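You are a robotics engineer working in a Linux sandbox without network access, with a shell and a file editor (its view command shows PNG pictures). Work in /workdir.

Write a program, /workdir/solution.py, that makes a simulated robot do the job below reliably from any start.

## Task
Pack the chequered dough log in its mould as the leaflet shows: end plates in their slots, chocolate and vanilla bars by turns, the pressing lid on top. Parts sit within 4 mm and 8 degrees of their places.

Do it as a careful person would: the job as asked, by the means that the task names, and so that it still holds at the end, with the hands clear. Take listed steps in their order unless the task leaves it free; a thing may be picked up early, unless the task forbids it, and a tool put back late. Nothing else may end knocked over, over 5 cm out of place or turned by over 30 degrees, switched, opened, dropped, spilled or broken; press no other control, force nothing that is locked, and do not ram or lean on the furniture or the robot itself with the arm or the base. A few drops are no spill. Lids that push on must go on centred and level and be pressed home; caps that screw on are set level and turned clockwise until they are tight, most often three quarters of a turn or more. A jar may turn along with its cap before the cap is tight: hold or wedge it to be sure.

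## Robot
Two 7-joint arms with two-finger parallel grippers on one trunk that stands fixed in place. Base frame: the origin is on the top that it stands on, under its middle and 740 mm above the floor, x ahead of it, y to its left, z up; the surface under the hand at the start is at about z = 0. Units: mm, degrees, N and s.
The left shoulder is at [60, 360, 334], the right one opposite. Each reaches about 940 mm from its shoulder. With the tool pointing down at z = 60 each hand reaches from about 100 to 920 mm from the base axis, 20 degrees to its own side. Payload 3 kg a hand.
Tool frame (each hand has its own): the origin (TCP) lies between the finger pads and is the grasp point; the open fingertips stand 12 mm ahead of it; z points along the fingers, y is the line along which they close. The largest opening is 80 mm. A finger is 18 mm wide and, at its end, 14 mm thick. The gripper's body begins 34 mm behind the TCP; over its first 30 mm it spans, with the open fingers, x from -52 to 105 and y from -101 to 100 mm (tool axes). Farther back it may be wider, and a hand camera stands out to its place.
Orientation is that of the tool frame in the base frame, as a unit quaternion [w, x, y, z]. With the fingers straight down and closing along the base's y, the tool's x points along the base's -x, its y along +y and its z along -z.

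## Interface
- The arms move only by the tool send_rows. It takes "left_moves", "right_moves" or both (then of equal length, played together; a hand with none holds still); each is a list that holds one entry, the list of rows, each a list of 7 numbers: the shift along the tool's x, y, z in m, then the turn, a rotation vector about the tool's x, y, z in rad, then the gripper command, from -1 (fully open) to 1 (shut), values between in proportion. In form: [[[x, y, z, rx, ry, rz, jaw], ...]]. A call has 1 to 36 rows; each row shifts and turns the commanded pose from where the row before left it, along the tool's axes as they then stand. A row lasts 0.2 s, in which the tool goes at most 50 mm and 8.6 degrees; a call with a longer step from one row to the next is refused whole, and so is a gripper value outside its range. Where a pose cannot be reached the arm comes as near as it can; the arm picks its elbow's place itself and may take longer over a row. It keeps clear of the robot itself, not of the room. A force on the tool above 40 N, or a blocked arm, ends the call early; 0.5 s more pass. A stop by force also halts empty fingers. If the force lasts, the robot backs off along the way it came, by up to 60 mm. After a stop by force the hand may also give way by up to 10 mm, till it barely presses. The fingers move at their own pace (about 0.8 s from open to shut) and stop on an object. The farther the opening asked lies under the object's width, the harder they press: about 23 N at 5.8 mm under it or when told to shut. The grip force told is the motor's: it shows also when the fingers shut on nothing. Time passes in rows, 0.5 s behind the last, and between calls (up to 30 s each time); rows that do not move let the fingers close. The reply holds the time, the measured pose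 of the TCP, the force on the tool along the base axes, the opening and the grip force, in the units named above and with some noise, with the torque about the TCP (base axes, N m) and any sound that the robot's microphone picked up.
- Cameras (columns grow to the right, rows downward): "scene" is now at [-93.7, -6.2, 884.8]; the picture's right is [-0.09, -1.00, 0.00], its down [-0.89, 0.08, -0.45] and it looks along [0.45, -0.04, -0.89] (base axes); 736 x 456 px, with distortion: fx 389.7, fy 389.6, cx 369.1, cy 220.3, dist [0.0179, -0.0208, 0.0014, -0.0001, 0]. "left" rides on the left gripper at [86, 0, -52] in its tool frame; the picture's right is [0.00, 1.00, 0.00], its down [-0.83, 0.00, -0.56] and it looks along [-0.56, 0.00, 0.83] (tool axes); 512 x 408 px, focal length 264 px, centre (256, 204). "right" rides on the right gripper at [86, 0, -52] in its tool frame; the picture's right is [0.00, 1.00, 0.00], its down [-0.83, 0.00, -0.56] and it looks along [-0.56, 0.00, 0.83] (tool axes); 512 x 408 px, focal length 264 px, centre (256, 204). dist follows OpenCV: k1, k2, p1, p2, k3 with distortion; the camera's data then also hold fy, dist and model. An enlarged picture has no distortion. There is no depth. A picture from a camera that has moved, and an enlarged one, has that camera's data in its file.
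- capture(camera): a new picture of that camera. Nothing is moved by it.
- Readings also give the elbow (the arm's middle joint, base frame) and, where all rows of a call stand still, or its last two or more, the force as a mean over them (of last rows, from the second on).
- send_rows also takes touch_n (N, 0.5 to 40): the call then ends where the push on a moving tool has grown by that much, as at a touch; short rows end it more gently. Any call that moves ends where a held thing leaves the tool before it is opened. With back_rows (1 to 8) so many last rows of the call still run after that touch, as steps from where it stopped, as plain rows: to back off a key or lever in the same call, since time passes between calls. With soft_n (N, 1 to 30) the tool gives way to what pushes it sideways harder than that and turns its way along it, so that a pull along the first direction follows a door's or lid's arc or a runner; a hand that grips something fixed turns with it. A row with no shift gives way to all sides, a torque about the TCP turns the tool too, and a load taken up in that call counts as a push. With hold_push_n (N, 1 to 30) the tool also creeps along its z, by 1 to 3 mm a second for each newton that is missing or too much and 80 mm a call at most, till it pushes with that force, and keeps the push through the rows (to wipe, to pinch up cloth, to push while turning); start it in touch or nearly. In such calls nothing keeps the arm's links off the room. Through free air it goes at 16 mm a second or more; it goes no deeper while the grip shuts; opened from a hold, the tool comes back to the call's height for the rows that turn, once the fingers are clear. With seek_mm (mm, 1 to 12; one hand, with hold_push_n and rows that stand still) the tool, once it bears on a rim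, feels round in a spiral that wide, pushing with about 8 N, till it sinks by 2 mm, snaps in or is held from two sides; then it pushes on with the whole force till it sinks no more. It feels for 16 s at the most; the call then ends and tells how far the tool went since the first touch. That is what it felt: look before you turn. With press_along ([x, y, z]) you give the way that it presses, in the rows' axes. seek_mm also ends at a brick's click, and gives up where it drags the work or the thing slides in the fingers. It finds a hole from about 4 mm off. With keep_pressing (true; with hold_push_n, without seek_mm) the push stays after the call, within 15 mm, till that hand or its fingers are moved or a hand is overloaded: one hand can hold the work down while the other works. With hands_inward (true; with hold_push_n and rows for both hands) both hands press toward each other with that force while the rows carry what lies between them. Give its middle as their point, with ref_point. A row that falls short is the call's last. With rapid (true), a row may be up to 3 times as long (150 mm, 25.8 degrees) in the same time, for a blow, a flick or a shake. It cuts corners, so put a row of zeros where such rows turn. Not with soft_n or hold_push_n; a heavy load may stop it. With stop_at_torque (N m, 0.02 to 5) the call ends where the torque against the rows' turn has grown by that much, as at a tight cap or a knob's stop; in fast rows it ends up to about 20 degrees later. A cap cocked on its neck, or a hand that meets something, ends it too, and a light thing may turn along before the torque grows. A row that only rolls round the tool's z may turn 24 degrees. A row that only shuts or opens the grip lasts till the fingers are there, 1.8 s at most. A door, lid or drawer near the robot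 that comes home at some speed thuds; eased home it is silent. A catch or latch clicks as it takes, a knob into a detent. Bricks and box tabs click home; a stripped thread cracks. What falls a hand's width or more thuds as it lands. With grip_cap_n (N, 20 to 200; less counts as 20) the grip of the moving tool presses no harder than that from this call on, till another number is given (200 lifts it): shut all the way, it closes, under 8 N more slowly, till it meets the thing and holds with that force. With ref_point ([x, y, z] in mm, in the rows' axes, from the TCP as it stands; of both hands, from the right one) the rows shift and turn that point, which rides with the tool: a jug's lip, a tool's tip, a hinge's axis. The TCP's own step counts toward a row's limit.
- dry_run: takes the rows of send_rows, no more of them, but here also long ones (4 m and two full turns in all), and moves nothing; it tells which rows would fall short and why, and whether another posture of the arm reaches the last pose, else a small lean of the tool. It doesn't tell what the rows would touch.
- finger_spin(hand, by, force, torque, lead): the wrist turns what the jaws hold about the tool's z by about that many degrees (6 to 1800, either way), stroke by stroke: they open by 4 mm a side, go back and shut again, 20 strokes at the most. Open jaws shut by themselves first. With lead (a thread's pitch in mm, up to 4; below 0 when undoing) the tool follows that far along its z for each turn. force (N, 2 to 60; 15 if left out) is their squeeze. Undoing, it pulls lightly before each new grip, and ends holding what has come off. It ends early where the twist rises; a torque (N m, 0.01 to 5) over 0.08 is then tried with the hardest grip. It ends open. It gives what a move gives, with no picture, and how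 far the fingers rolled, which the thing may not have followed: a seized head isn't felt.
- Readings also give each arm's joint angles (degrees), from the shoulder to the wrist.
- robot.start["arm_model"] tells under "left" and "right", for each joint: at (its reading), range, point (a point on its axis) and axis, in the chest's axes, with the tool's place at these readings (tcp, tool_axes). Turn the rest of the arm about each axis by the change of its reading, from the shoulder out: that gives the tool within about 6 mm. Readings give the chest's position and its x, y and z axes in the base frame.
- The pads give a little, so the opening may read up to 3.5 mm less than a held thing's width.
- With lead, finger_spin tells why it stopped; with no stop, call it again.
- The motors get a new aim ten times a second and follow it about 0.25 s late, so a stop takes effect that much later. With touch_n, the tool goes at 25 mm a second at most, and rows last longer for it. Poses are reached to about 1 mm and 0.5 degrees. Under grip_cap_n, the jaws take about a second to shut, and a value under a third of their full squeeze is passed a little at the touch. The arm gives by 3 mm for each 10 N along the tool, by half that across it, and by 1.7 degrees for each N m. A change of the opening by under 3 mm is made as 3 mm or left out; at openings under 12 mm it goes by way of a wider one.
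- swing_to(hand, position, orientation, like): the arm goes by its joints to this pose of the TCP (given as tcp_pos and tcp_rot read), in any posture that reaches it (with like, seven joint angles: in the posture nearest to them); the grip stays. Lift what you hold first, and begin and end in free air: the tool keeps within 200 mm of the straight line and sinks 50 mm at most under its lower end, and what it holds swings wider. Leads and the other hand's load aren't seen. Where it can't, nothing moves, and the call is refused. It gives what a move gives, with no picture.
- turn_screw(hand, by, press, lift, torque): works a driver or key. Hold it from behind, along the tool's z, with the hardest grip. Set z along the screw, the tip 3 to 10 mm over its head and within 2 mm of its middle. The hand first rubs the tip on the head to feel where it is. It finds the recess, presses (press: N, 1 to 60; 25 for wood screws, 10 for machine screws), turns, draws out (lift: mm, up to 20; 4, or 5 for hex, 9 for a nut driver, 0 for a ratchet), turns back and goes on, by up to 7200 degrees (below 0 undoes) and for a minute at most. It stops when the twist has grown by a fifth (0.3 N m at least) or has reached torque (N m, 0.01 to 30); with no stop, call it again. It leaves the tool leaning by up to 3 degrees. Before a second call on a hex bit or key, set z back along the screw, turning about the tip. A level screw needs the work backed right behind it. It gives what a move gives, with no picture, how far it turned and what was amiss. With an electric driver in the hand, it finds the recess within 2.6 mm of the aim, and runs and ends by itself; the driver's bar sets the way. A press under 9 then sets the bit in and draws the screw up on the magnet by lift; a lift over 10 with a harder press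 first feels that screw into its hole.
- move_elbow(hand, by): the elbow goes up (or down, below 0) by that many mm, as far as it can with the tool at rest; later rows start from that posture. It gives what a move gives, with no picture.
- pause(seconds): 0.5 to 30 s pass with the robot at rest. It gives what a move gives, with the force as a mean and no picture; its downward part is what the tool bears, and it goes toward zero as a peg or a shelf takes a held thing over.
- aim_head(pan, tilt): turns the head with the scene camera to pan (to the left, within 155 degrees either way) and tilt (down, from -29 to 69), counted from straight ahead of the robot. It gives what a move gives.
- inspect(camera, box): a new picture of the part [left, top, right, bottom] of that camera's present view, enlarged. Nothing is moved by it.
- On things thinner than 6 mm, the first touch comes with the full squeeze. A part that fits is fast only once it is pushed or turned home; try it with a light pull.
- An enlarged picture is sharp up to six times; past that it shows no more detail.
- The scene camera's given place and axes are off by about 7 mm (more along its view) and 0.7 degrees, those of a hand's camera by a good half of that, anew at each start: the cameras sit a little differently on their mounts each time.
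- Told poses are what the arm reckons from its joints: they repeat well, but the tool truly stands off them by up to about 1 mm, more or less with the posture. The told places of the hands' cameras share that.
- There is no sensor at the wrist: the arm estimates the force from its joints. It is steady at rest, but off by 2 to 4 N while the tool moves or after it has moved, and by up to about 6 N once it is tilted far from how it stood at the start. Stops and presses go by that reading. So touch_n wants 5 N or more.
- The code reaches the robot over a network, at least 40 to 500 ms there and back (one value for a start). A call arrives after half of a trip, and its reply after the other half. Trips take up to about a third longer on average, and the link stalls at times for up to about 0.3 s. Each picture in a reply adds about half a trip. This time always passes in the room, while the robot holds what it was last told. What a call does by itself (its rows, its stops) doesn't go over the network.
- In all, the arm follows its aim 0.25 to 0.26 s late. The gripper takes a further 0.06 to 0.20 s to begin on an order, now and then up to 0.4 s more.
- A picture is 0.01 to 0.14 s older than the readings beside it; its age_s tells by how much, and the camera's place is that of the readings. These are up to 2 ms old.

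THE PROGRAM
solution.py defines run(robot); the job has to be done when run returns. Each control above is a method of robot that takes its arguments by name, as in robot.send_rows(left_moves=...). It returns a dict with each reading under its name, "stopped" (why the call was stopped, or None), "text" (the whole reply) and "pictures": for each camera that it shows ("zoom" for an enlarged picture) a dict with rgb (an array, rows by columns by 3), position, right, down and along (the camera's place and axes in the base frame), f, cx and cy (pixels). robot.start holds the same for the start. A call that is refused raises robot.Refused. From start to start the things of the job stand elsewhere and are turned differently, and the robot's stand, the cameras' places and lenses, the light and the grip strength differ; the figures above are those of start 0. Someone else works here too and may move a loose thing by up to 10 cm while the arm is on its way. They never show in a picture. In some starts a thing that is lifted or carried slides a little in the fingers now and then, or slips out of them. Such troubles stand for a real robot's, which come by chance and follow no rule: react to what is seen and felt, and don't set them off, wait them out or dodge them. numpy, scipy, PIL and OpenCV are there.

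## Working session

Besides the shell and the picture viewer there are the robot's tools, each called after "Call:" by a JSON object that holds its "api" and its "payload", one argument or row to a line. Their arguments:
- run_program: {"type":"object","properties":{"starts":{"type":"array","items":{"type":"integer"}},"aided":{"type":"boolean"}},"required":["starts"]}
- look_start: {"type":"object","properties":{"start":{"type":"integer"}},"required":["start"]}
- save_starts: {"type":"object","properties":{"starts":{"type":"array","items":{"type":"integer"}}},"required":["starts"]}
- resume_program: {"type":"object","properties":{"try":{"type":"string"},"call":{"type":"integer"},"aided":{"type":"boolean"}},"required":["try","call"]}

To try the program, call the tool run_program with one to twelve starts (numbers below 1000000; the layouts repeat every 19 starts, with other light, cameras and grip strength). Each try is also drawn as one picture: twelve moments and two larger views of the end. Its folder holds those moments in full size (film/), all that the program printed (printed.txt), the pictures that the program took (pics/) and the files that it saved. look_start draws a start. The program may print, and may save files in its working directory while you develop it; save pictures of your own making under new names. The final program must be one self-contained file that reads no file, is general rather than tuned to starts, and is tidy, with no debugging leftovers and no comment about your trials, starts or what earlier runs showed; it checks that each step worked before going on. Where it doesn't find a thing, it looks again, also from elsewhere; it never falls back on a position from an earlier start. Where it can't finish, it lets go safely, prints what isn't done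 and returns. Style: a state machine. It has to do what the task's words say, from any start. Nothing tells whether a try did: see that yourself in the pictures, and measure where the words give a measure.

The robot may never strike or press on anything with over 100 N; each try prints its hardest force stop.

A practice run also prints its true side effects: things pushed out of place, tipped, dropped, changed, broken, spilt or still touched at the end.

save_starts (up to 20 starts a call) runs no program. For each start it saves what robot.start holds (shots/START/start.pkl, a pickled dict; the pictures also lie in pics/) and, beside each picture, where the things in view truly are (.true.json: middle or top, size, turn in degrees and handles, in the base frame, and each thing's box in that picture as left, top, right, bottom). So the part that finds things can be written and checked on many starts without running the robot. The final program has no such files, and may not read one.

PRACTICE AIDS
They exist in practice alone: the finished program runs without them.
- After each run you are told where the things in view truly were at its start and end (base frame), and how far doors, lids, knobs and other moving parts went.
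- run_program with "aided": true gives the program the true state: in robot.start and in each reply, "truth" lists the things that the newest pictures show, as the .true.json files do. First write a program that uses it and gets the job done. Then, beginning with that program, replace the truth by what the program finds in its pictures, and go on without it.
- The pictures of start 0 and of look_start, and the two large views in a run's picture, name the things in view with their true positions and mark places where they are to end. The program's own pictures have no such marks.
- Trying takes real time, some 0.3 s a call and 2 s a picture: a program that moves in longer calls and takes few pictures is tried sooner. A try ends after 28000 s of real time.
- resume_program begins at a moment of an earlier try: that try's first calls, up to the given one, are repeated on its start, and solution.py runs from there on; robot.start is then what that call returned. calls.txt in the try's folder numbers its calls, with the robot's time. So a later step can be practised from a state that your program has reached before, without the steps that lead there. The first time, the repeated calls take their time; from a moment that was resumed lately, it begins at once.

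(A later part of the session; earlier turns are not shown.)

```bash
cd /workdir; cat src/d_bench.py src/e_arm.py
```

```text
# ---------------------------------------------------------------- the bench

class Setback(Exception):
    """A step didn't work out."""


class Place:
    """Where a part belongs and, once it is packed, where it was seen to sit; both in the mould's frame."""

    def __init__(self, name, shape, pose):
        self.name, self.shape, self.pose, self.sits = name, shape, pose, None


def leaflet_order():
    """The places in the leaflet's order: end plates, three layers of three bars by turns, the lid."""
    plates = [Place(f'end plate {k + 1}', PLATE, flat(side * SLOT, 0, FLOOR + PLATE_HEIGHT / 2, 90)) for k, side in enumerate(SIGNS)]
    bars = [Place(f'bar {k % 3 + 1} of layer {k // 3 + 1}', (CHOCOLATE, VANILLA)[k % 2],
                  flat(0, (k % 3 - 1) * LANE, FLOOR + (k // 3 + 0.5) * BAR_SIDE)) for k in range(9)]
    return plates + bars + [Place('pressing lid', LID, flat(0, 0, FLOOR + 3 * BAR_SIDE + LID_HEIGHT / 2))]


def around(point, reach):
    """The area within reach of a point, as low and high x and y."""
    return np.asarray(point)[:2] + np.outer(SIGNS, np.broadcast_to(reach, 2))


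class Bench:
    """What is known to stand on the table."""

    AREA = np.array([[120, -680], [650, 680]])
    TABLE = Boxes.spanning(((-2000, 2000), (-2000, 2000), (-100, 0)))
    BEYOND = Boxes.spanning(*[((-300, 400), sorted((side * near, side * 1200)), (0, top))     # other people's things, from the mould
                              for side in SIGNS for near, top in ((540, 70), (650, 280))])

    def __init__(self):
        self.mould, self.fixtures, self.loose, self.places = None, [], [], leaflet_order()
        self.tried = collections.Counter()     # how often each place, and each manner of getting at a part, was tried

    def open_places(self):
        return [place for place in self.places if place.sits is None]

    def things(self, but=None):
        packed = [Thing(place.shape, self.mould.pose @ place.sits) for place in self.places if place.sits is not None]
        return [thing for thing in [self.mould, *self.fixtures, *self.loose, *packed] if thing not in (but, None)]

    def all_of(self, shape):
        return [thing for thing in self.fixtures + self.loose if thing.shape is shape]

    def bulk(self, but=None):
        return bulk_of([thing for thing in self.things(but) if thing.shape is not LEAFLET]) + self.tall()

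    def tall(self):
        """What the arms' links could meet."""
        beyond = self.BEYOND.at(frame(self.mould.pose[:3, 3])) if self.mould else Boxes()
        return bulk_of(self.all_of(LEAFLET)) + self.TABLE + beyond

    def missing(self, shape):
        wanted = {LEAFLET: 1, BOARD: 2}.get(shape) or sum(place.shape is shape for place in self.open_places())
        return wanted - len(self.all_of(shape))

    def lacks(self):
        return len(self.loose) < len(self.open_places())

    def in_mould(self, part):
        return part.bulk.gap(Boxes.spanning(((-SLOT, SLOT), (-WALL, WALL), (FLOOR, 200))).at(self.mould.pose)) < 0

    def take(self, part):
        """Notes that a part is picked up; an end plate leaves its stand behind."""
        self.loose.remove(part)
        if part.shape is PLATE and not self.in_mould(part):
            self.fixtures.append(stand_of(part))

    def take_stock(self, view, cover, area=AREA):
        """Brings the things that a view shows up to date, and seeks the missing ones in it."""
        for board in self.all_of(BOARD):
            known = board.pose
            if fit(board, [view], self.things(board) + cover, (3, 3, 0.01, 0.01, 0.01, 0.5), (7, 4, 2.5, 1.5)) < 0.5:
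                board.pose = known
        self.fixtures += seek(BOARD, view, area, self.things() + cover, self.missing(BOARD))
        for part in list(self.loose):
            self.review(part, view, self.things(part) + cover)
        for shape in (PLATE, VANILLA, CHOCOLATE, LID):
            self.loose += seek(shape, view, area, self.things() + cover, self.missing(shape))

    def review(self, part, view, others):
        """Keeps the best pose known of a loose part, or forgets a part that is plainly gone."""
        distance, seen = apart(view.pose, part.pose)[0], Thing(part.shape, part.pose)
        if not view.shows(part.bulk.corners).all() or not stands_free(part, view, others, 100):
            return
        if distance > 0.7 * part.seen_from and support(part, [view], others) > SURE:
            return
        if sighting(seen, view, others) > 0:
            if distance < 1.5 * part.seen_from or max(apart(seen.pose, part.pose)) > 12:
                part.pose, part.seen_from = seen.pose, distance
        elif view.likeness(part.shape, part.pose[None], 5)[0] < 0.6:
            self.loose.remove(part)

    def search_mould(self, view, cover):
        """Seeks the part that is next in turn in the mould and on it."""
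        shape = self.open_places()[0].shape
        for level in FLOOR + BAR_SIDE * np.arange(1 if shape is PLATE else 5):
            self.loose += seek(shape, view, around(self.mould.pose[:3, 3], 100), self.things() + cover, self.missing(shape), level)

    def aim(self, place):
        """The pose to give a part at its place: a bar shares what its neighbour has left of the layer's width."""
        pose, k = place.pose.copy(), self.places.index(place)
        if place.shape in (CHOCOLATE, VANILLA) and pose[1, 3] > -1:
            edge = Thing(place.shape, self.places[k - 1].sits).bulk.corners[:, 1].max()
            pose[1, 3] = edge + BAR_SIDE / 2 + 0.3 if pose[1, 3] < 1 else min((edge + WALL) / 2, WALL - BAR_SIDE / 2)
        return self.mould.pose @ pose

    def fits(self, place, part):
        """Whether a part was seen from near to sit in a place."""
        distance, angle = apart(nearest_twin(self.mould.pose @ place.pose, part.pose), part.pose)
        return distance < 3.2 and angle < 5 and part.seen_from < 350


# ---------------------------------------------------------------- the arms

class Arm:
    """One arm with its gripper and camera."""

    PARK = np.array([0.0, -45, 0, 115, 0, 110, 0])
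    CAMERA_PLACE = 86.4, 0, -52.2
    HAND_ENDS = np.array([[0, 104, -40], [0, -104, -40], [0, 104, -95], [0, -104, -95], [105, 0, -60], [0, 0, 0]], float)
    RADII = np.array([60.0] * 4 + [10.0] * 6)     # of the two wrist joints, the forearm, the elbow and the hand's ends

    def __init__(self, robot, name):
        self.robot, self.name, self.opening = robot, name, 80.0
        self.joints = Kinematics(robot.start['arm_model'][name], np.array(robot.start['chest position']))
        self.shoulder = self.joints.point[1]
        parked = Boxes.spanning(((-65, 65), (-130, 130), (-65, 65)), ((-250, 300), (-110, 110), (230, 700)))
        self.other_arm = parked.at(frame(self.shoulder * (1, -1, 1)))
        self.camera, self.bias = Camera(robot, name), np.zeros(3)
        self.read(robot.start)
        self.mount = frame(self.CAMERA_PLACE, (inverse(self.pose) @ Camera.pose_in(robot.start['pictures'][name]))[:3, :3])

    def read(self, reply, asked=None):
        """Takes in a reply. Rows go on from the commanded pose: the one asked for, if the tool has got there."""
        w, x, y, z = reply[f'{self.name}_tcp_rot']
        self.pose = frame(reply[f'{self.name}_tcp_pos'] + self.bias, Rotation.from_quat([x, y, z, w]).as_matrix())
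        self.q, self.width = np.array(reply[f'{self.name}_joint angles']), reply[f'{self.name}_grip_width']
        self.holds = self.width > 1.5 and reply[f'{self.name}_grasp_force'] > 0.3
        reached = asked is not None and not reply['stopped'] and max(apart(asked, self.pose)) < 2
        self.commanded = between(asked, self.pose, 0.3) if reached else self.pose
        return reply['stopped']

    @property
    def hand(self):
        return Thing(hand_shape(round(self.width)), self.pose)

    def look(self, points, tiles=1):
        """A view from the hand; from then on the tool's place is reckoned as that view's camera tells it."""
        view = self.camera.look(self.pose @ self.mount, points, tiles)
        shift = (view.told @ inverse(self.mount) - self.pose)[:3, 3]
        self.bias, self.pose, self.commanded = self.bias + shift, frame(shift) @ self.pose, frame(shift) @ self.commanded
        return view

    def rows(self, poses):
        steps = [inverse(A) @ B for A, B in zip([self.commanded] + poses, poses)]
        return [[*(S[:3, 3] / 1000).tolist(), *np.radians(turn_vector(S[:3, :3])).tolist(), 1 - self.opening / 40] for S in steps]

    def try_move(self, *way, step=25.0, **options):
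        """Moves the tool straight from pose to pose; gives why it was stopped, if it was."""
        poses, stopped = glide([self.commanded, *way], step), None
        while poses and not stopped:
            part, poses = poses[:36], poses[36:]
            stopped = self.read(self.robot.send_rows(**{f'{self.name}_moves': [self.rows(part)]}, **options), part[-1])
        return stopped

    def move(self, *way, step=25.0):
        stopped = self.try_move(*way, step=step)
        if stopped or max(apart(self.pose, way[-1])) > 4:
            raise Setback(stopped or f'the {self.name} arm fell short')

    def ease(self, pose):
        """Moves the tool gently to a pose; a touch just before it counts as being there."""
        stopped = self.try_move(pose, touch_n=7)
        if max(apart(self.pose, pose)) > 2.5 or (stopped and 'force' not in stopped):
            raise Setback(stopped or f'the {self.name} arm fell short')

    def can_follow(self, way):
        """Whether the robot finds that the tool can go along a way from where it is."""
        rows = self.rows(glide([self.commanded, *way], 150, 45))
        verdict = self.robot.dry_run(**{f'{self.name}_moves': [rows[:36]]})
        return not verdict.get(f'{self.name} hand would fall short')

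    def set_jaws(self, opening):
        self.opening = opening
        return self.try_move(self.commanded)

    def ready_jaws(self, opening):
        """Opens the empty jaws from fully shut: they move in whole mm from there, so that a soft grip comes out exact."""
        self.set_jaws(0.0)
        self.set_jaws(opening)

    def room(self, chain, tall):
        """For each chain, how many mm the arm keeps from the robot's own body and from tall things."""
        points, _, tcp, tool = chain
        limbs = np.stack([points[:, 6], points[:, 5], (points[:, 5] + points[:, 3]) / 2, points[:, 3]], 1)
        balls = np.concatenate([limbs, tcp[:, None] + apply(tool[:, None], self.HAND_ENDS)], 1)
        room = self.other_arm.distance(balls)
        room[:, :4] = np.minimum(room[:, :4], tall.distance(limbs))
        columns = [(self.shoulder * (1, side, height), radius) for side in SIGNS for height, radius in ((1, 85), (0.35, 110))]
        for top, radius in columns + [((0, 0, 900), 35)]:
            room = np.minimum(room, np.linalg.norm(np.maximum(balls - top, (-1e4, -1e4, 0)), axis=-1) - radius)
        return (room - self.RADII).min(1)

    def follow(self, q, way, tall):
        """Takes postures along a way of the tool; gives the margin that each keeps, in degrees, and its last posture."""
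        q, margin = q.copy(), np.full(len(q), 30.0)
        for pose in glide(way + way[-1:], 35, 11):
            live = margin > 0
            if not live.any():
                break
            chain = self.joints.forward(q[live])
            step = self.joints.step(chain, pose)
            q[live] += step
            margin[live] = np.min([margin[live], self.joints.slack(q[live]), self.room(chain, tall) / 2, 35 - np.abs(step).max(1)], 0)
        return margin, q

    def through(self, way_in, way_on, tall):
        """The postures in which the tool can come along one way and go on by another: the first, their margins, the last."""
        q = self.joints.postures(way_in[-1], 6)
        margin, first = self.follow(q, way_in[::-1], tall)
        onward, last = self.follow(q[margin > 3], way_in[-1:] + way_on, tall)
        return first[margin > 3], np.minimum(margin[margin > 3], onward), last

    def swing(self, goal, obstacles):
        """Takes the empty hand to a posture through free air, if need be by way of folded postures."""
        def path(route, step):
            legs = zip([self.q] + route, route)
            return [q for a, b in legs for q in np.linspace(a, b, int(np.ceil(np.abs(b - a).max() / step)) + 1)[1:]]

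        def toll(route):
            q = np.array(path(route, 4))
            gap = min(hand_shape(80).bulk.at(*self.joints.poses(q)).gap(obstacles), self.room(self.joints.forward(q), obstacles).min() + 30)
            return len(q) + 20 * max(0, 50 - gap)

        for attempt in range(3):
            if np.abs(goal - self.q).max() < 3:
                return
            here, there = (np.array([q[0], *self.PARK[1:6], q[6]]) for q in (self.q, goal))
            route = sorted([[goal], [here, goal], [there, goal], [here, there, goal]], key=toll)[attempt]
            with contextlib.suppress(self.robot.Refused):
                for q in path(route, 50 / (1 + attempt)):
                    self.swing_to(q)
                return
        raise Setback(f'the {self.name} arm finds no way')

    def swing_to(self, q):
        pose = self.joints.poses(q)[0]
        x, y, z, w = Rotation.from_matrix(pose[:3, :3]).as_quat().tolist()
        stopped = self.read(self.robot.swing_to(hand=self.name, position=pose[:3, 3].tolist(), orientation=[w, x, y, z], like=q.tolist()))
        if stopped:
            raise Setback(stopped)
```

```bash
cd /workdir; cat src/f_plan.py
```

```text
# ---------------------------------------------------------------- planning

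class Hold:
    """How a kind of part is held.

    height: of the TCP over its middle; thickness: between the fingers; shut: the opening that holds it;
    pitches: by which the tool may lean along it.
    """

    def __init__(self, height, thickness, shut, pitches):
        self.height, self.thickness, self.shut, self.pitches = height, thickness, shut, pitches
        self.loose = thickness + 10

    def grip(self, yaw, pitch):
        """The tool's pose in the part's frame."""
        return flat(0, 0, self.height + abs(pitch) / 20, yaw) @ DOWNWARD @ frame(R=turn(Y, pitch))


BAR_HOLD = Hold(13.5, 18, 17.45, (0, -10, 10, -20, 20, -30, 30))     # any tighter would dent the dough
HOLDS = {CHOCOLATE: BAR_HOLD, VANILLA: BAR_HOLD, PLATE: Hold(33.0, 5, 0.0, (0, -10, 10)), LID: Hold(9.0, 18, 0.0, (0, -15, 15))}
CARRY, CHECK = PLATE_TOP + 20, 200.0     # how high a carried part's underside goes, and the TCP for a look into the mould
NEAR, FAR = 45.0, 190.0                  # how far behind its grasp the hand looks at a part
LONGEST_DROP = 14.0
AWKWARD = 45.0                           # the cost of a plan from which a nudge first may pay


def backed(tool, by, aside=0.0):
    return tool @ frame((0, aside, -by))


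def overlook(spot, tool):
    """The upright pose with the tool's yaw from which its camera looks down on a spot."""
    return flat(*spot[:2, 3], CHECK, angle_about(Z, Y, tool[:3, 1])) @ DOWNWARD @ frame((-30, 0, 0))


def posture_costs(q, margin):
    """What postures cost for being twisted and for the small margin that they keep on a way."""
    return np.where(margin > 3, 2 * np.maximum(15 - margin, 0) + np.abs(q[:, [0, 2, 4]]).sum(1) / 40, np.inf)


class Plan:
    """How an arm takes a part to a seat.

    grip: the tool's pose in the part's frame; play: how much wider than the part the jaws come, and aside: how far off centre;
    sense: which way round the tool turns on the way; posture: the arm's at the first pose; cost: how awkward it all is.
    """

    def __init__(self, arm, part, grip, play, aside):
        self.arm, self.part, self.grip, self.aside, self.hold = arm, part, grip, aside, HOLDS[part.shape]
        self.opening = self.hold.thickness + play
        self.seat = self.sense = self.posture = self.cost = self.manner = None

    @property
    def grasp(self):
        return backed(self.part.pose @ self.grip, 0, self.aside)

    @property
    def load(self):
        """The bulk of the hand with the part in it."""
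        return hand_shape(self.hold.thickness).bulk + self.part.shape.bulk.at(inverse(self.grip))

    def level(self, tool, height):
        """The tool's pose at the level where its load's underside is at a height."""
        return raised(tool, height - self.load.at(tool).corners[:, 2].min())

    def way_in(self):
        return [backed(self.grasp, FAR, 40), backed(self.grasp, NEAR), self.grasp]

    def way_up(self):
        free = frame(20 * self.part.pose[:3, 2]) @ self.grasp
        return [free, self.level(free, max(CARRY, self.part.bulk.corners[:, 2].min() + 30))]

    def way_over(self, start):
        """From a pose at carrying height to the same height over the seat."""
        end, middle = self.level(self.seat @ self.grip, CARRY), 150 * self.sense
        yaw = (angle_about(Z, start[:3, 1], end[:3, 1]) - middle + 180) % 360 - 180 + middle
        rest = turn_vector(start[:3, :3].T @ turn(Z, -yaw) @ end[:3, :3])
        way = [frame(start[:3, 3] + s * (end - start)[:3, 3], turn(Z, s * yaw) @ start[:3, :3] @ turn_by(s * rest))
               for s in (0.25, 0.5, 0.75)]
        return [max(pose, self.level(pose, CARRY), key=lambda T: T[2, 3]) for pose in way] + [end]

    def pick_gap(self, obstacles):
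        """How clear the open hand stays of other things on its way in and up."""
        return hand_shape(self.opening).bulk.at(*glide(self.way_in() + self.way_up(), 25)).gap(obstacles, 8)

    def drop(self, obstacles):
        """How far over the seat the part has to be let go for the hand to be clear."""
        hand = (hand_shape(self.hold.thickness).bulk + hand_shape(self.hold.loose).bulk).at(self.seat @ self.grip)
        drop = 1.0
        while drop <= LONGEST_DROP and (lack := 1.4 - hand.at(frame((0, 0, drop))).gap(obstacles, 5)) > 0.05:
            drop += max(lack, 0.5)
        return drop

    def way_on(self, start, drop):
        """From carrying height to the seat and up again."""
        way, release = self.way_over(start), raised(self.seat @ self.grip, drop)
        return way + [release, way[-1], overlook(self.seat, release)]

    def way_ahead(self, obstacles):
        """All that follows the first look at the part."""
        way_up = self.way_up()
        return self.way_in()[1:] + way_up + self.way_on(way_up[-1], self.drop(obstacles))

    def route(self, seats, obstacles, tall):
        """Chooses seat, sense and posture; gives what they cost in drop and joint margins, infinite if none will do."""
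        way_up, best = self.way_up(), (np.inf, None, None, None)
        first, margin, q = self.arm.through(self.way_in(), way_up, tall)
        for self.seat, self.sense in itertools.product(seats, SIGNS) if (margin > 3).any() else ():
            drop = self.drop(obstacles)
            way = way_up[-1:] + self.way_on(way_up[-1], drop)
            if drop > LONGEST_DROP or self.load.at(*glide(way[:5], 40, 15)).gap(obstacles, 8) < 8:
                continue
            least = np.minimum(margin, self.arm.follow(q, way, tall)[0])
            costs = posture_costs(first, least) + drop / 2 + apart(way[0], way[1])[1] / 15
            best = min(best, (costs.min(), self.seat, self.sense, first[costs.argmin()]), key=lambda option: option[0])
        cost, self.seat, self.sense, self.posture = best
        return cost


def clearest_pick(arm, part, yaw, pitch, obstacles):
    """Of the ways to come at a part with this yaw and pitch, the plainest that keeps the hand clear; and its cost."""
    best = np.inf, None
    for play, aside, toll in (10, 0, 0), (5, 0, 6), (14, -4, 8), (14, 4, 8):
        if toll < best[0]:
            plan = Plan(arm, part, HOLDS[part.shape].grip(yaw, pitch), play, aside)
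            gap = plan.pick_gap(obstacles)
            if gap > 1.5:
                best = min(best, (toll + 3 * (8 - gap), plan), key=lambda option: option[0])
    return best


def best_plan(bench, arms, parts, seats):
    """The cheapest plan that takes one of the parts to one of the seats, or None; what was tried before costs more."""
    options = [(arm, part, yaw, pitch) for arm in arms for part in parts for yaw in (0, 180) for pitch in HOLDS[part.shape].pitches]

    def toll(option):
        arm, part, _, pitch = option
        return abs(pitch) / 2 + abs(np.linalg.norm((part.pose[:3, 3] - arm.shoulder)[:2]) - 430) / 40 + 15 * bench.tried[option]

    best, least = None, np.inf
    for option in sorted(options, key=toll):
        if toll(option) + 12 > least:
            break
        obstacles = bench.bulk(option[1])
        cost, plan = clearest_pick(*option, obstacles)
        if toll(option) + cost + 12 < least:
            plan.cost = cost + toll(option) + plan.route(seats, obstacles, bench.tall())
            if plan.cost < least:
                best, least, plan.manner = plan, plan.cost, option
    return best


class Push:
    """How an arm shoves a part along one of its own axes, with the fingers shut.

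    heading, length: of the shove; yaw, lean: of the tool against it; rise: of the fingertips over the middle of the part's side.
    """

    opening = shut = 0.0

    def __init__(self, part, heading, length, yaw, lean, rise):
        self.part, self.heading, self.length, self.yaw, self.lean, self.rise = part, heading, length, yaw, lean, rise
        self.arm = self.posture = self.cost = self.manner = None

    def track(self):
        """The part's poses on its way, as seen from above."""
        return [self.part.pose, frame(self.length * levelled(self.part.pose)[:3, :3] @ self.heading) @ self.part.pose]

    def stroke(self, obstacles=None):
        """The tool's poses from the start of the shove to its end, and backed off from there."""
        body, hand, way = self.part.bulk, hand_shape(0).bulk, levelled(self.part.pose)[:3, :3] @ self.heading
        side = carry(body.poses[0], -self.heading * body.halves[0])
        start = flat(*(side - 22 * way), angle_about(Z, X, way)) @ frame(R=turn_by(self.lean) @ turn(Z, self.yaw)) @ backed(DOWNWARD, 12)
        start = raised(start, side[2] + self.rise - hand.at(start).corners[:, 2].min())
        travel = self.length + hand.at(start).gap(body)
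        return [frame(way * by) @ start for by in (0, travel, travel - 6)]

    def way_in(self):
        start = self.stroke()[0]
        return [backed(start, FAR), raised(start, 70), start]

    def way_ahead(self, obstacles):
        stroke = self.stroke(obstacles)
        return [self.way_in()[1], *stroke, at_height(stroke[-1], CHECK)]

    def pick_gap(self, obstacles):
        """How clear the hand stays of other things, and of the part while it comes down."""
        hand, way_in = hand_shape(self.opening).bulk, self.way_in()
        way = way_in[:1] + self.way_ahead(obstacles)
        return min(hand.at(*glide(way, 15)).gap(obstacles, 8), hand.at(*glide(way_in, 15)).gap(self.part.bulk, 8))


class Drag(Push):
    """How an arm draws a bar out of a tight corner by one end, while the other end trails.

    swing: by which the bar first turns about its trailing end; length: by which it then goes along itself, toward heading.
    """

    opening, shut = BAR_HOLD.loose, BAR_HOLD.shut

    def __init__(self, part, heading, length, swing, yaw=0, lean=0):
        super().__init__(part, heading, length, yaw, lean, 35.0)
        self.swing, self.grip = swing, frame(46 * heading) @ BAR_HOLD.grip(yaw, lean)

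    def track(self):
        heel = frame(carry(self.part.pose, -BAR_LENGTH / 2 * self.heading))
        poses = [heel @ flat(0, 0, 0, yaw) @ inverse(heel) @ self.part.pose for yaw in np.linspace(0, self.swing, 4)]
        return poses + [frame(self.length * levelled(poses[-1])[:3, :3] @ self.heading) @ poses[-1]]

    def stroke(self, obstacles):
        """The tool's poses from the grasp to the release, and backed off from there."""
        *poses, end = self.track()
        release = raised(come_to_rest(self.part.shape, at_height(end, 25), obstacles) @ self.grip, 3)
        return [self.way_in()[-1], *[raised(T, self.rise) for T in (*poses @ self.grip, release)], release, backed(release, 25)]

    def way_in(self):
        near = backed(self.part.pose @ self.grip, NEAR)
        return [raised(near, 120), near, self.part.pose @ self.grip]


def best_manner(bench, arms, part, manners):
    """Of the ways to give a part one nudge, each with its toll, the cheapest that an arm can follow; or None."""
    best, least, obstacles = None, np.inf, bench.bulk(part)
    for toll, nudge in manners:
        if toll + 6 < least and (gap := nudge.pick_gap(obstacles)) > 2.5:
            for arm in arms:
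                manner = arm, part, nudge.yaw, str(nudge.lean)
                first, margin, _ = arm.through(nudge.way_in(), nudge.way_ahead(obstacles)[2:], bench.tall())
                costs = posture_costs(first, margin) + toll + 2 * max(5 - gap, 0) + 15 * bench.tried[manner]
                if costs.min(initial=np.inf) < least:
                    best, least = nudge, costs.min()
                    nudge.arm, nudge.posture, nudge.cost, nudge.manner = arm, first[costs.argmin()], least, manner
    return best


def pushes(part, heading, length):
    half = part.shape.bulk.halves[0, 2]
    leans = [0 * X] + [sign * by * axis for by in (12, 25) for axis in (X, Y) for sign in SIGNS]
    for lean, rise, yaw in itertools.product(leans, (5 - half, half - 4.5), (0, -90, 90)):
        yield np.abs(lean).max() / 2 + (rise + half) / 3, Push(part, heading, length, yaw, lean, rise)


def drags(part, heading, length, swing):
    for lean, yaw in itertools.product(BAR_HOLD.pitches, (0, 180)):
        yield abs(lean) / 4, Drag(part, heading, length, swing, yaw, lean)


def slide(part, track, obstacles, lift):
    """Where a part comes to lie after a track; None if something that it cannot climb by lift is in its way."""
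    pose = part.pose
    for ahead in glide(track, 10):
        pose = frame((*(ahead - pose)[:2, 3], 0)) @ frame(pose[:3, 3], turn(Z, yaw_of(ahead) - yaw_of(pose)) @ pose[:3, :3])
        if part.shape.bulk.at(raised(pose, lift)).gap(obstacles) < 0:
            return None
        pose = come_to_rest(part.shape, raised(pose, lift - 3), obstacles)
    return pose


def nudges(bench, arms, part):
    """For each push and drag that a part has room for: how cramped it would then lie, where, and the ways to go about it."""
    obstacles, hold = bench.bulk(part), HOLDS[part.shape]
    kinds = [(pushes, 3, choice) for choice in itertools.product((X, -X, Y, -Y), (40, 70, 100)) if part.shape is not PLATE]
    kinds += [(drags, 13, choice) for choice in itertools.product((X, -X), (0, 50, 100), (0, -30, 30, -55, 55)) if hold is BAR_HOLD]
    for manners, lift, choice in kinds:
        end = slide(part, next(manners(part, *choice))[1].track(), obstacles, lift)
        if end is not None and max(apart(end, part.pose)) > 20:
            gap = max(hand_shape(hold.loose).bulk.at(end @ hold.grip(yaw, 0)).gap(obstacles, 8) for yaw in (0, 180))
            near = min(np.linalg.norm((end[:3, 3] - arm.shoulder)[:2]) for arm in arms)
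            cramped = 3 * (8 - gap) + max(280 - near, 0) / 3 + apart(end, bench.mould.pose)[0] / 30
            yield cramped + tilt_of(end) / 2 + sum(apart(end, part.pose)) / 15, end, part, manners(part, *choice)


def best_nudge(bench, arms, parts, seats, least=np.inf):
    """The nudge after which one of the parts is easiest to take to a seat, or else lies most in the open; or None."""
    best, weighed = None, 0
    for cramped, end, part, manners in sorted((option for part in parts for option in nudges(bench, arms, part)), key=lambda o: o[0]):
        nudge = best_manner(bench, arms, part, manners) if weighed < 5 else None
        if nudge:
            start, part.pose = part.pose, end
            plan = best_plan(bench, arms, [part], seats)
            part.pose, weighed = start, weighed + 1
            cost = (nudge.cost + cramped) / 3 + (plan.cost if plan else 200)
            if cost < least:
                best, least = nudge, cost
    return best


def lane_push(bench, arms, part, place):
    """The shove that takes a bar which lies in the right layer over to its place, or None."""
    off = carry(inverse(part.pose), bench.aim(place)[:3, 3])
    if part.shape in (PLATE, LID) or abs(off[2]) > 4 or abs(off[1]) < 2.5:
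        return None
    return best_manner(bench, arms, part, pushes(part, np.sign(off[1]) * Y, abs(off[1]) - 0.5))
```

```bash
cd /workdir; cat src/g_job.py; cat dev/debug.py; cat build.sh
```

```text
# ---------------------------------------------------------------- the job

class Job:
    """The state machine: each state is a method that does one step, checks it and gives the next state."""

    MOST_SETBACKS, MOST_ATTEMPTS = 20, 10     # in all, and for one place

    def __init__(self, robot):
        self.robot, self.bench = robot, Bench()
        self.arms, self.scene = [Arm(robot, 'right'), Arm(robot, 'left')], Camera(robot, 'scene')
        self.place = self.plan = None
        self.trail = []     # the tool's way since it shut on a part

    def run(self):
        state, setbacks = self.get_bearings, 0
        while state:
            try:
                state = state()
            except (Setback, self.robot.Refused) as trouble:
                print(f'setback in {state.__name__}: {trouble}')
                setbacks += 1
                state = None if state == self.finish else self.recover if setbacks < self.MOST_SETBACKS else self.finish
        left = [place.name for place in self.bench.open_places()]
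        print('not done: ' + ', '.join(left) if left else 'the log is packed')

    # ---- getting about and looking

    def park(self, but=None):
        for arm in self.arms:
            if arm is not but:
                arm.swing(Arm.PARK, self.bench.bulk())

    def stand(self, arm, *way):
        """Swings an arm to the first pose of a way, in a posture from which it can follow the rest."""
        q = arm.joints.postures(way[0])
        margin = arm.follow(q, list(way), self.bench.tall())[0]
        if not (margin > 3).any():
            raise Setback(f'the {arm.name} arm cannot get there')
        self.park(but=arm)
        arm.swing(q[np.argmin(posture_costs(q, margin))], self.bench.bulk())

    def scene_view(self, pan=0.0):
        self.park()
        self.robot.aim_head(pan=pan, tilt=62.0)
        pose = Camera.pose_in(self.robot.capture(camera='scene')['pictures']['scene'])
        return self.scene.look(pose, block(*Bench.AREA.T, (0, 100)), tiles=2)

    def lookouts(self):
        """Views of the bench from one standpoint after another, each with what is known to be in its way."""
        yield self.scene_view(), []
        for arm in self.arms if self.plan else ():
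            with contextlib.suppress(Setback):
                self.stand(arm, overlook(self.bench.mould.pose, self.bench.mould.pose @ HALF_TURN))
                yield arm.look(self.bench.mould.bulk.grown(40).corners), [arm.hand]
                break
        for (x, y, yaw), arm in itertools.product(((360, 200, 90), (400, 380, -90), (380, 100, 0)), self.arms):
            side = np.sign(arm.shoulder[1])
            with contextlib.suppress(Setback):
                self.stand(arm, flat(x, side * y, 330, side * yaw) @ DOWNWARD)
                yield arm.look(carry(arm.pose, block((-500, 100), (-400, 400), (330, 331))), tiles=2), [arm.hand]

    def calibrate(self, arm):
        """Finds the mould and the correction of an arm's camera from three sides of the mould."""
        mould, views = self.bench.mould, []
        way = [flat(*mould.pose[:2, 3], height, yaw) @ DOWNWARD for height, yaw in ((220, -80), (160, 0), (170, 80))]
        self.stand(arm, *way)
        for pose in way:
            arm.move(pose, step=35)
            views.append(arm.look(mould.bulk.corners))
        if correct_camera(mould, views, (10, 10, 0.001, 0.001, 0.001, 3)) < 0.7:
            raise Setback(f'the {arm.name} camera does not show the mould where it was')

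    def see_part(self, view):
        """Fits the part that is to be picked anew; gives by how many mm or degrees it is off from before."""
        part, before = self.plan.part, self.plan.part.pose
        if settle(part, [view], self.bench.things(part) + [self.plan.arm.hand]) < SURE:
            self.bench.loose.remove(part)
            return np.inf
        return max(apart(before, part.pose))

    def see_held(self, view):
        """Finds how the part sits in the fingers."""
        plan = self.plan
        plan.part.pose = plan.arm.pose @ inverse(plan.grip)
        if settle_held(plan.part, view, plan.arm.hand) < (SURE if plan.arm.holds else 0.8):
            raise Setback(f'the {plan.part.shape.name} has slipped')
        plan.grip = inverse(plan.part.pose) @ plan.arm.pose

    def see_mould(self, views, cover):
        """Fits the mould anew, and with it the seat that the plan aims for."""
        mould = self.bench.mould
        known, others = mould.pose, self.bench.things(mould) + cover
        mould.pose = flat(*known[:2, 3], 0, yaw_of(known))
        if fit(mould, views, others, (3, 3, 0.7, 0.01, 0.01, 1), (3, 2, 1.2, 0.8)) < SURE:
            found = seek(MOULD, views[0], around(known[:3, 3], 120), cover)
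            if not found:
                mould.pose = known
                raise Setback('the mould is not where it was')
            mould.pose = nearest_twin(found[0].pose, known)
        self.plan.seat = nearest_twin(self.bench.aim(self.place), self.plan.seat)

    # ---- the states

    def get_bearings(self):
        """Finds the mould and the leaflet, corrects the cameras on the mould, and takes stock."""
        bench = self.bench
        for view, cover in self.lookouts():
            found = seek(MOULD, view, np.array([[200, -400], [560, 400]]), cover)
            bench.fixtures += seek(LEAFLET, view, np.array([[380, -500], [720, 500]]), found + cover, bench.missing(LEAFLET))
            if found:
                break
        else:
            return self.finish
        bench.mould = found[0] if bench.mould is None else Thing(MOULD, nearest_twin(found[0].pose, bench.mould.pose))
        for arm in self.arms:
            self.calibrate(arm)
        if view.camera is self.scene:
            correct_camera(bench.mould, [view], np.full(6, 0.001))
        for leaflet in bench.all_of(LEAFLET):
            settle(leaflet, [view], [bench.mould])
        bench.take_stock(view, cover)
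        return self.search if bench.lacks() else self.choose

    def search(self):
        """Looks from one place after another till all parts that are still to be packed are known."""
        for view, cover in self.lookouts():
            self.bench.take_stock(view, cover)
            if cover:
                self.bench.search_mould(view, cover)
            if not self.bench.lacks() and (cover or not any(map(self.bench.in_mould, self.bench.loose))):
                break
        return self.choose

    def choose(self):
        """Ticks off a part that sits in its place, or plans how to get one there."""
        bench = self.bench
        if not bench.open_places():
            return self.finish
        self.place = place = bench.open_places()[0]
        strays = [part for part in bench.all_of(place.shape) if bench.in_mould(part)]
        if strays and bench.fits(place, strays[0]):
            bench.loose.remove(strays[0])
            place.sits = inverse(bench.mould.pose) @ strays[0].pose
            return self.choose
        bench.tried[place] += 1
        if bench.tried[place] > self.MOST_ATTEMPTS:
            return self.finish
        parts, seats = strays or bench.all_of(place.shape), [bench.aim(place), bench.aim(place) @ HALF_TURN]
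        plan = (strays and lane_push(bench, self.arms, strays[0], place)) or best_plan(bench, self.arms, parts, seats)
        if not plan or bench.tried[place] % 5 == 0:
            plan = best_nudge(bench, self.arms, parts, seats) or plan
        elif plan.cost > AWKWARD and bench.tried[place] < 3:
            plan = best_nudge(bench, self.arms, parts, seats, plan.cost) or plan
        if not plan:
            return self.search
        self.plan = plan
        bench.tried[plan.manner] += 1
        return self.approach

    def approach(self):
        """Brings the hand over the part, and looks at that and its neighbours."""
        bench, plan = self.bench, self.plan
        arm, part = plan.arm, plan.part
        self.park(but=arm)
        arm.swing(plan.posture, bench.bulk())
        arm.ready_jaws(plan.opening)
        area = around(part.pose[:3, 3], 130)
        view = arm.look(block(*area.T, (0, 60)))
        off = self.see_part(view)
        bench.take_stock(view, [arm.hand], area)
        if off > 20 or part not in bench.loose:
            return self.search if bench.lacks() else self.choose
        self.vet_plan()
        return self.close_in

    def close_in(self):
        """Lines the hand up on the part by sight, from near."""
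        plan = self.plan
        for _ in range(3):
            plan.arm.move(plan.way_in()[1], step=30)
            off = self.see_part(plan.arm.look(plan.part.bulk.grown(15).corners))
            if off > 25:
                raise Setback(f'the {plan.part.shape.name} is no longer where it was')
            self.vet_plan()
            if off < 3:
                break
        return self.nudge if isinstance(plan, Push) else self.grasp

    def vet_plan(self):
        plan, obstacles = self.plan, self.bench.bulk(self.plan.part)
        if plan.pick_gap(obstacles) < 0.5 or not plan.arm.can_follow(plan.way_ahead(obstacles)):
            raise Setback(f'the {plan.arm.name} hand has no room at the {plan.part.shape.name}')

    def nudge(self):
        """Shoves or drags the part to where it is better placed, and looks where it has got to."""
        bench, plan = self.bench, self.plan
        arm, part = plan.arm, plan.part
        near, start, *way, back, _ = plan.way_ahead(bench.bulk(part))
        arm.move(between(near, start, 0.5))
        arm.ease(start)
        arm.set_jaws(plan.shut)
        arm.try_move(*way, touch_n=7)
        arm.set_jaws(plan.opening)
        short = frame((*(arm.pose - way[-1])[:2, 3], 0))
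        part.pose, part.seen_from = short @ plan.track()[-1], np.inf
        back = arm.commanded @ inverse(way[-1]) @ back
        arm.move(back, at_height(back, CHECK), step=15)
        area = around(part.pose[:3, 3], 130)
        bench.take_stock(arm.look(block(*area.T, (0, 60))), [arm.hand], area)
        return self.search if bench.lacks() else self.choose

    def grasp(self):
        """Takes the part and lifts it."""
        bench, plan = self.bench, self.plan
        arm, part = plan.arm, plan.part
        arm.move(backed(plan.grasp, 24))
        arm.ease(plan.grasp)
        plan.grip = inverse(part.pose) @ backed(arm.pose, 0, -plan.aside)
        way_up = plan.way_up()
        self.trail = [plan.grasp, *way_up]
        bench.take(part)
        arm.set_jaws(plan.hold.shut)
        arm.move(way_up[0], step=8)
        arm.move(way_up[1], step=20)
        self.see_held(arm.look(part.shape.bulk.grown(15).at(arm.pose @ inverse(plan.grip)).corners))
        return self.bring

    def bring(self):
        """Carries the part to just over the mould, and lines it up there by sight."""
        plan = self.plan
        arm, part = plan.arm, plan.part
        self.trail += plan.way_over(arm.commanded)
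        arm.move(*self.trail[3:], step=22)
        height = 6 + (RIM if part.shape is PLATE else PLATE_TOP)
        for _ in range(3):
            arm.move(plan.level(plan.seat @ plan.grip, height), step=12)
            part.pose = arm.pose @ inverse(plan.grip)
            view = arm.look(bulk_of([part, self.bench.mould]).corners)
            self.see_held(view)
            self.see_mould([view], [part, arm.hand])
            if max(apart(arm.pose, at_height(plan.seat @ plan.grip, arm.pose[2, 3]))) < 2.5:
                return self.lower
        raise Setback(f'the {part.shape.name} does not keep still in the fingers')

    def lower(self):
        """Lowers the part to its seat and lets go."""
        bench, plan = self.bench, self.plan
        arm, drop = plan.arm, plan.drop(bench.bulk())
        if drop > LONGEST_DROP:
            raise Setback(f'the {plan.part.shape.name} has slid too far in the fingers')
        release = raised(plan.seat @ plan.grip, drop)
        off_wall = frame(-0.06 * self.place.pose[1, 3] * bench.mould.pose[:3, 1])
        arm.move(at_height(off_wall @ release, arm.commanded[2, 3]))
        arm.ease(raised(off_wall @ release, 13))
        arm.move(raised(release, 12))
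        arm.ease(release)
        self.let_go(arm)
        return self.check

    def let_go(self, arm):
        arm.set_jaws(self.plan.hold.loose)
        self.trail = []
        arm.move(raised(arm.commanded, 25), step=10)
        arm.move(at_height(arm.commanded, max(arm.pose[2, 3], PLATE_TOP + 50)))

    def check(self):
        """Looks whether the part sits in its place."""
        bench, place, plan = self.bench, self.place, self.plan
        arm, part = plan.arm, plan.part
        lane, views = place.pose[1, 3], []
        for aside in (lane, 60 if lane < 1 else -60):
            arm.try_move(overlook(bench.mould.pose @ frame((0, aside, 0)), arm.commanded))
            views.append(arm.look(bench.mould.bulk.corners))
        part.pose = plan.seat
        self.see_mould(views, [part])
        starts = [(plan.seat @ frame((x, 0, 0)), (2, 2, 0.5, 0.5, 0.5, 2)) for x in (0, -3, 3)]
        if best_fit(part, views, bench.things(), starts) > SURE:
            bench.loose.append(part)
        else:
            bench.search_mould(views[0], [])
        return self.search if bench.lacks() else self.choose

    def recover(self):
        """Puts back what is still held, and gets the hand clear for a new look."""
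        if self.plan:
            arm = self.plan.arm
            arm.try_move(backed(arm.pose, 25), at_height(backed(arm.pose, 25), max(arm.pose[2, 3] + 25, CHECK)), step=12)
        if self.trail:
            self.put_back()
        if not all(arm.camera.corrected for arm in self.arms):
            return self.get_bearings
        return self.search if self.bench.lacks() else self.choose

    def put_back(self):
        """Goes back the way that the part came and opens there; a little higher if the part may have fallen."""
        plan, (start, *way) = self.plan, self.trail
        arm = plan.arm
        reached = int(np.argmin([np.linalg.norm((pose - arm.pose)[:2, 3]) + apart(pose, arm.pose)[1] for pose in way[1:]]))
        arm.move(*[max(pose, plan.level(pose, CARRY), key=lambda T: T[2, 3]) for pose in way[reached + 1:0:-1]], step=22)
        arm.try_move(raised(start, 25), touch_n=7)
        if arm.holds:
            arm.try_move(raised(start, 1), touch_n=7)
        self.let_go(arm)

    def finish(self):
        if self.trail:
            self.put_back()
        self.park()


def run(robot):
    Job(robot).run()


# ======== development only
import time, pickle, traceback
np.set_printoptions(precision=1, suppress=True, linewidth=200)
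LOG = open('log.txt', 'w'); DBG = {'truth': None, 'n': 0, 'clock': 0, 'fits': []}
def log(*a): print(*a, file=LOG, flush=True)
def six(T): return np.array([*T[:3, 3], *turn_vector(T[:3, :3])])
KIND = {'chocolate dough bar': CHOCOLATE, 'vanilla dough bar': VANILLA, 'end plate': PLATE, 'pressing lid': LID, 'log mould': MOULD, 'dough bar board': BOARD, 'mould parts board': BOARD}
def err(t):
    c = [q for q in DBG['truth'] or [] if KIND.get(q['name']) and KIND[q['name']].name == t.shape.name]
    if not c: return ''
    q = min(c, key=lambda q: np.linalg.norm(np.array(q['centre']) - t.pose[:3, 3]))
    return f"err {t.pose[:3,3] - q['centre'] + (0, 0, 43 * (t.shape is MOULD))} {(yaw_of(t.pose) - q['yaw'] + 90) % 180 - 90:.1f} tilt {tilt_of(t.pose):.1f}/{q['tilt']}"
class Spy:
    def __init__(s, r): s.r = r; s.start = r.start; s.Refused = r.Refused
    def __getattr__(s, name):
        def call(**kw):
            r = getattr(s.r, name)(**kw); DBG['n'] += 1
            DBG['clock'] = r.get('clock', DBG['clock'])
            if 'truth' in r and r.get('pictures'): DBG['truth'] = r['truth']
            DBG['last'] = r if 'clock' in r else DBG.get('last')
            if r.get('stopped'): log('   STOPPED', name, r['stopped'])
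            if name == 'dry_run': log('   dry', r['text'][:200])
            return r
        return call
def wrap(owner, name, after):
    f = getattr(owner, name) if owner else globals()[name]
    def g(*a, **k):
        r = f(*a, **k); after(r, *a, **k); return r
    g.__name__ = name
    setattr(owner, name, g) if owner else globals().__setitem__(name, g)
def after_move(r, arm, *way, **k):
    L = DBG['last']; e = arm.pose @ inverse(way[-1])
    log(f"   #{DBG['n']} {arm.name[0]} to {way[-1][:3,3]} off {arm.pose[:3,3] - way[-1][:3,3]} {turn_vector(e[:3,:3])} F {L[arm.name + '_wrist_force']} w {arm.width} {L[arm.name + '_grasp_force']}")
wrap(Arm, 'try_move', after_move)
wrap(Arm, 'swing', lambda r, arm, goal, o: np.abs(goal - Arm.PARK).max() > 1 and log(f"   #{DBG['n']} swing {arm.name} {goal.round()} off {np.abs(arm.q - goal).max():.1f}"))
def drawn(view, t, others):
    im = view.__dict__.setdefault('im', np.clip(view.rgb - 8, 0, 255).astype('u1')[:, :, ::-1].copy())
    P, N, off, c, g = view.match(t, others, 1.0)
    for q, k in zip(view.pixels(carry(inverse(view.pose), P))[0], (c > FAINT) & (np.abs(off) < .3 + .6 * g)):
        cv2.circle(im, (int(q[0] * 16), int(q[1] * 16)), 14, (0, 255, 0) if k else (0, 0, 255), -1, cv2.LINE_AA, shift=4)
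    cv2.imwrite(f'v{view.n:03d}.jpg', im)
wrap(View, '__init__', lambda r, v, *a: setattr(v, 'n', DBG['n']))
DEPTH = [0]
def traced(name, views_of, others_of):
    f = globals()[name]
    def g(t, *a, **k):
        DEPTH[0] += 1; first = t.pose
        try: r = f(t, *a, **k)
        finally: DEPTH[0] -= 1
        if not DEPTH[0]:
            v = views_of(a)[0]; drawn(v, t, others_of(a))
            log(f"   v{v.n} {name} {t.shape.name} {r:.2f} at {t.pose[:3,3]} moved {six(inverse(first) @ t.pose)} {err(t)}", six(v.camera.fix).round(2) if name == 'correct_camera' else '')
            DBG['fits'].append((v.n, name, t.shape.name, first, t.pose, v.camera.fix, [(o.shape.name, o.pose) for o in others_of(a)]))
        return r
    globals()[name] = g
traced('best_fit', lambda a: a[0], lambda a: a[1]); traced('fit', lambda a: a[0], lambda a: a[1]); traced('settle', lambda a: a[0], lambda a: a[1])
traced('settle_held', lambda a: [a[0]], lambda a: [a[1]]); traced('correct_camera', lambda a: a[0], lambda a: [])
wrap(Job, 'choose', lambda r, job: r.__name__ == 'approach' and (lambda p: log('   plan', p.arm.name, p.part.pose[:3, 3], f'cost {p.cost:.0f}', *((type(p).__name__, six(p.track()[-1]), p.yaw, p.lean, p.rise) if isinstance(p, Push) else (six(p.grip @ DOWNWARD), p.opening, p.aside))))(job.plan))
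def state(name):
    f = getattr(Job, name)
    def g(self):
        log(f"{name} #{DBG['n']} t={DBG['clock']:.0f} cpu={time.process_time():.0f}", self.place and self.place.name)
        try: return f(self)
        except Exception as e: log('  !!', repr(e)); raise
    g.__name__ = name; setattr(Job, name, g)
for n in ('get_bearings', 'search', 'choose', 'approach', 'close_in', 'grasp', 'bring', 'lower', 'check', 'recover', 'finish', 'nudge', 'put_back'):
    if hasattr(Job, n): state(n)
def run(robot):
    job = Job(Spy(robot))
    try: job.run()
    except Exception: log(traceback.format_exc()); print(traceback.format_exc()[-600:])
    pickle.dump(DBG['fits'], open('fits.pkl', 'wb'))
cd /workdir; if [ "$1" = final ]; then cat src/*.py > solution.py; else cat src/*.py dev/debug.py > solution.py; fi; python -m py_compile solution.py && wc -l solution.py
```

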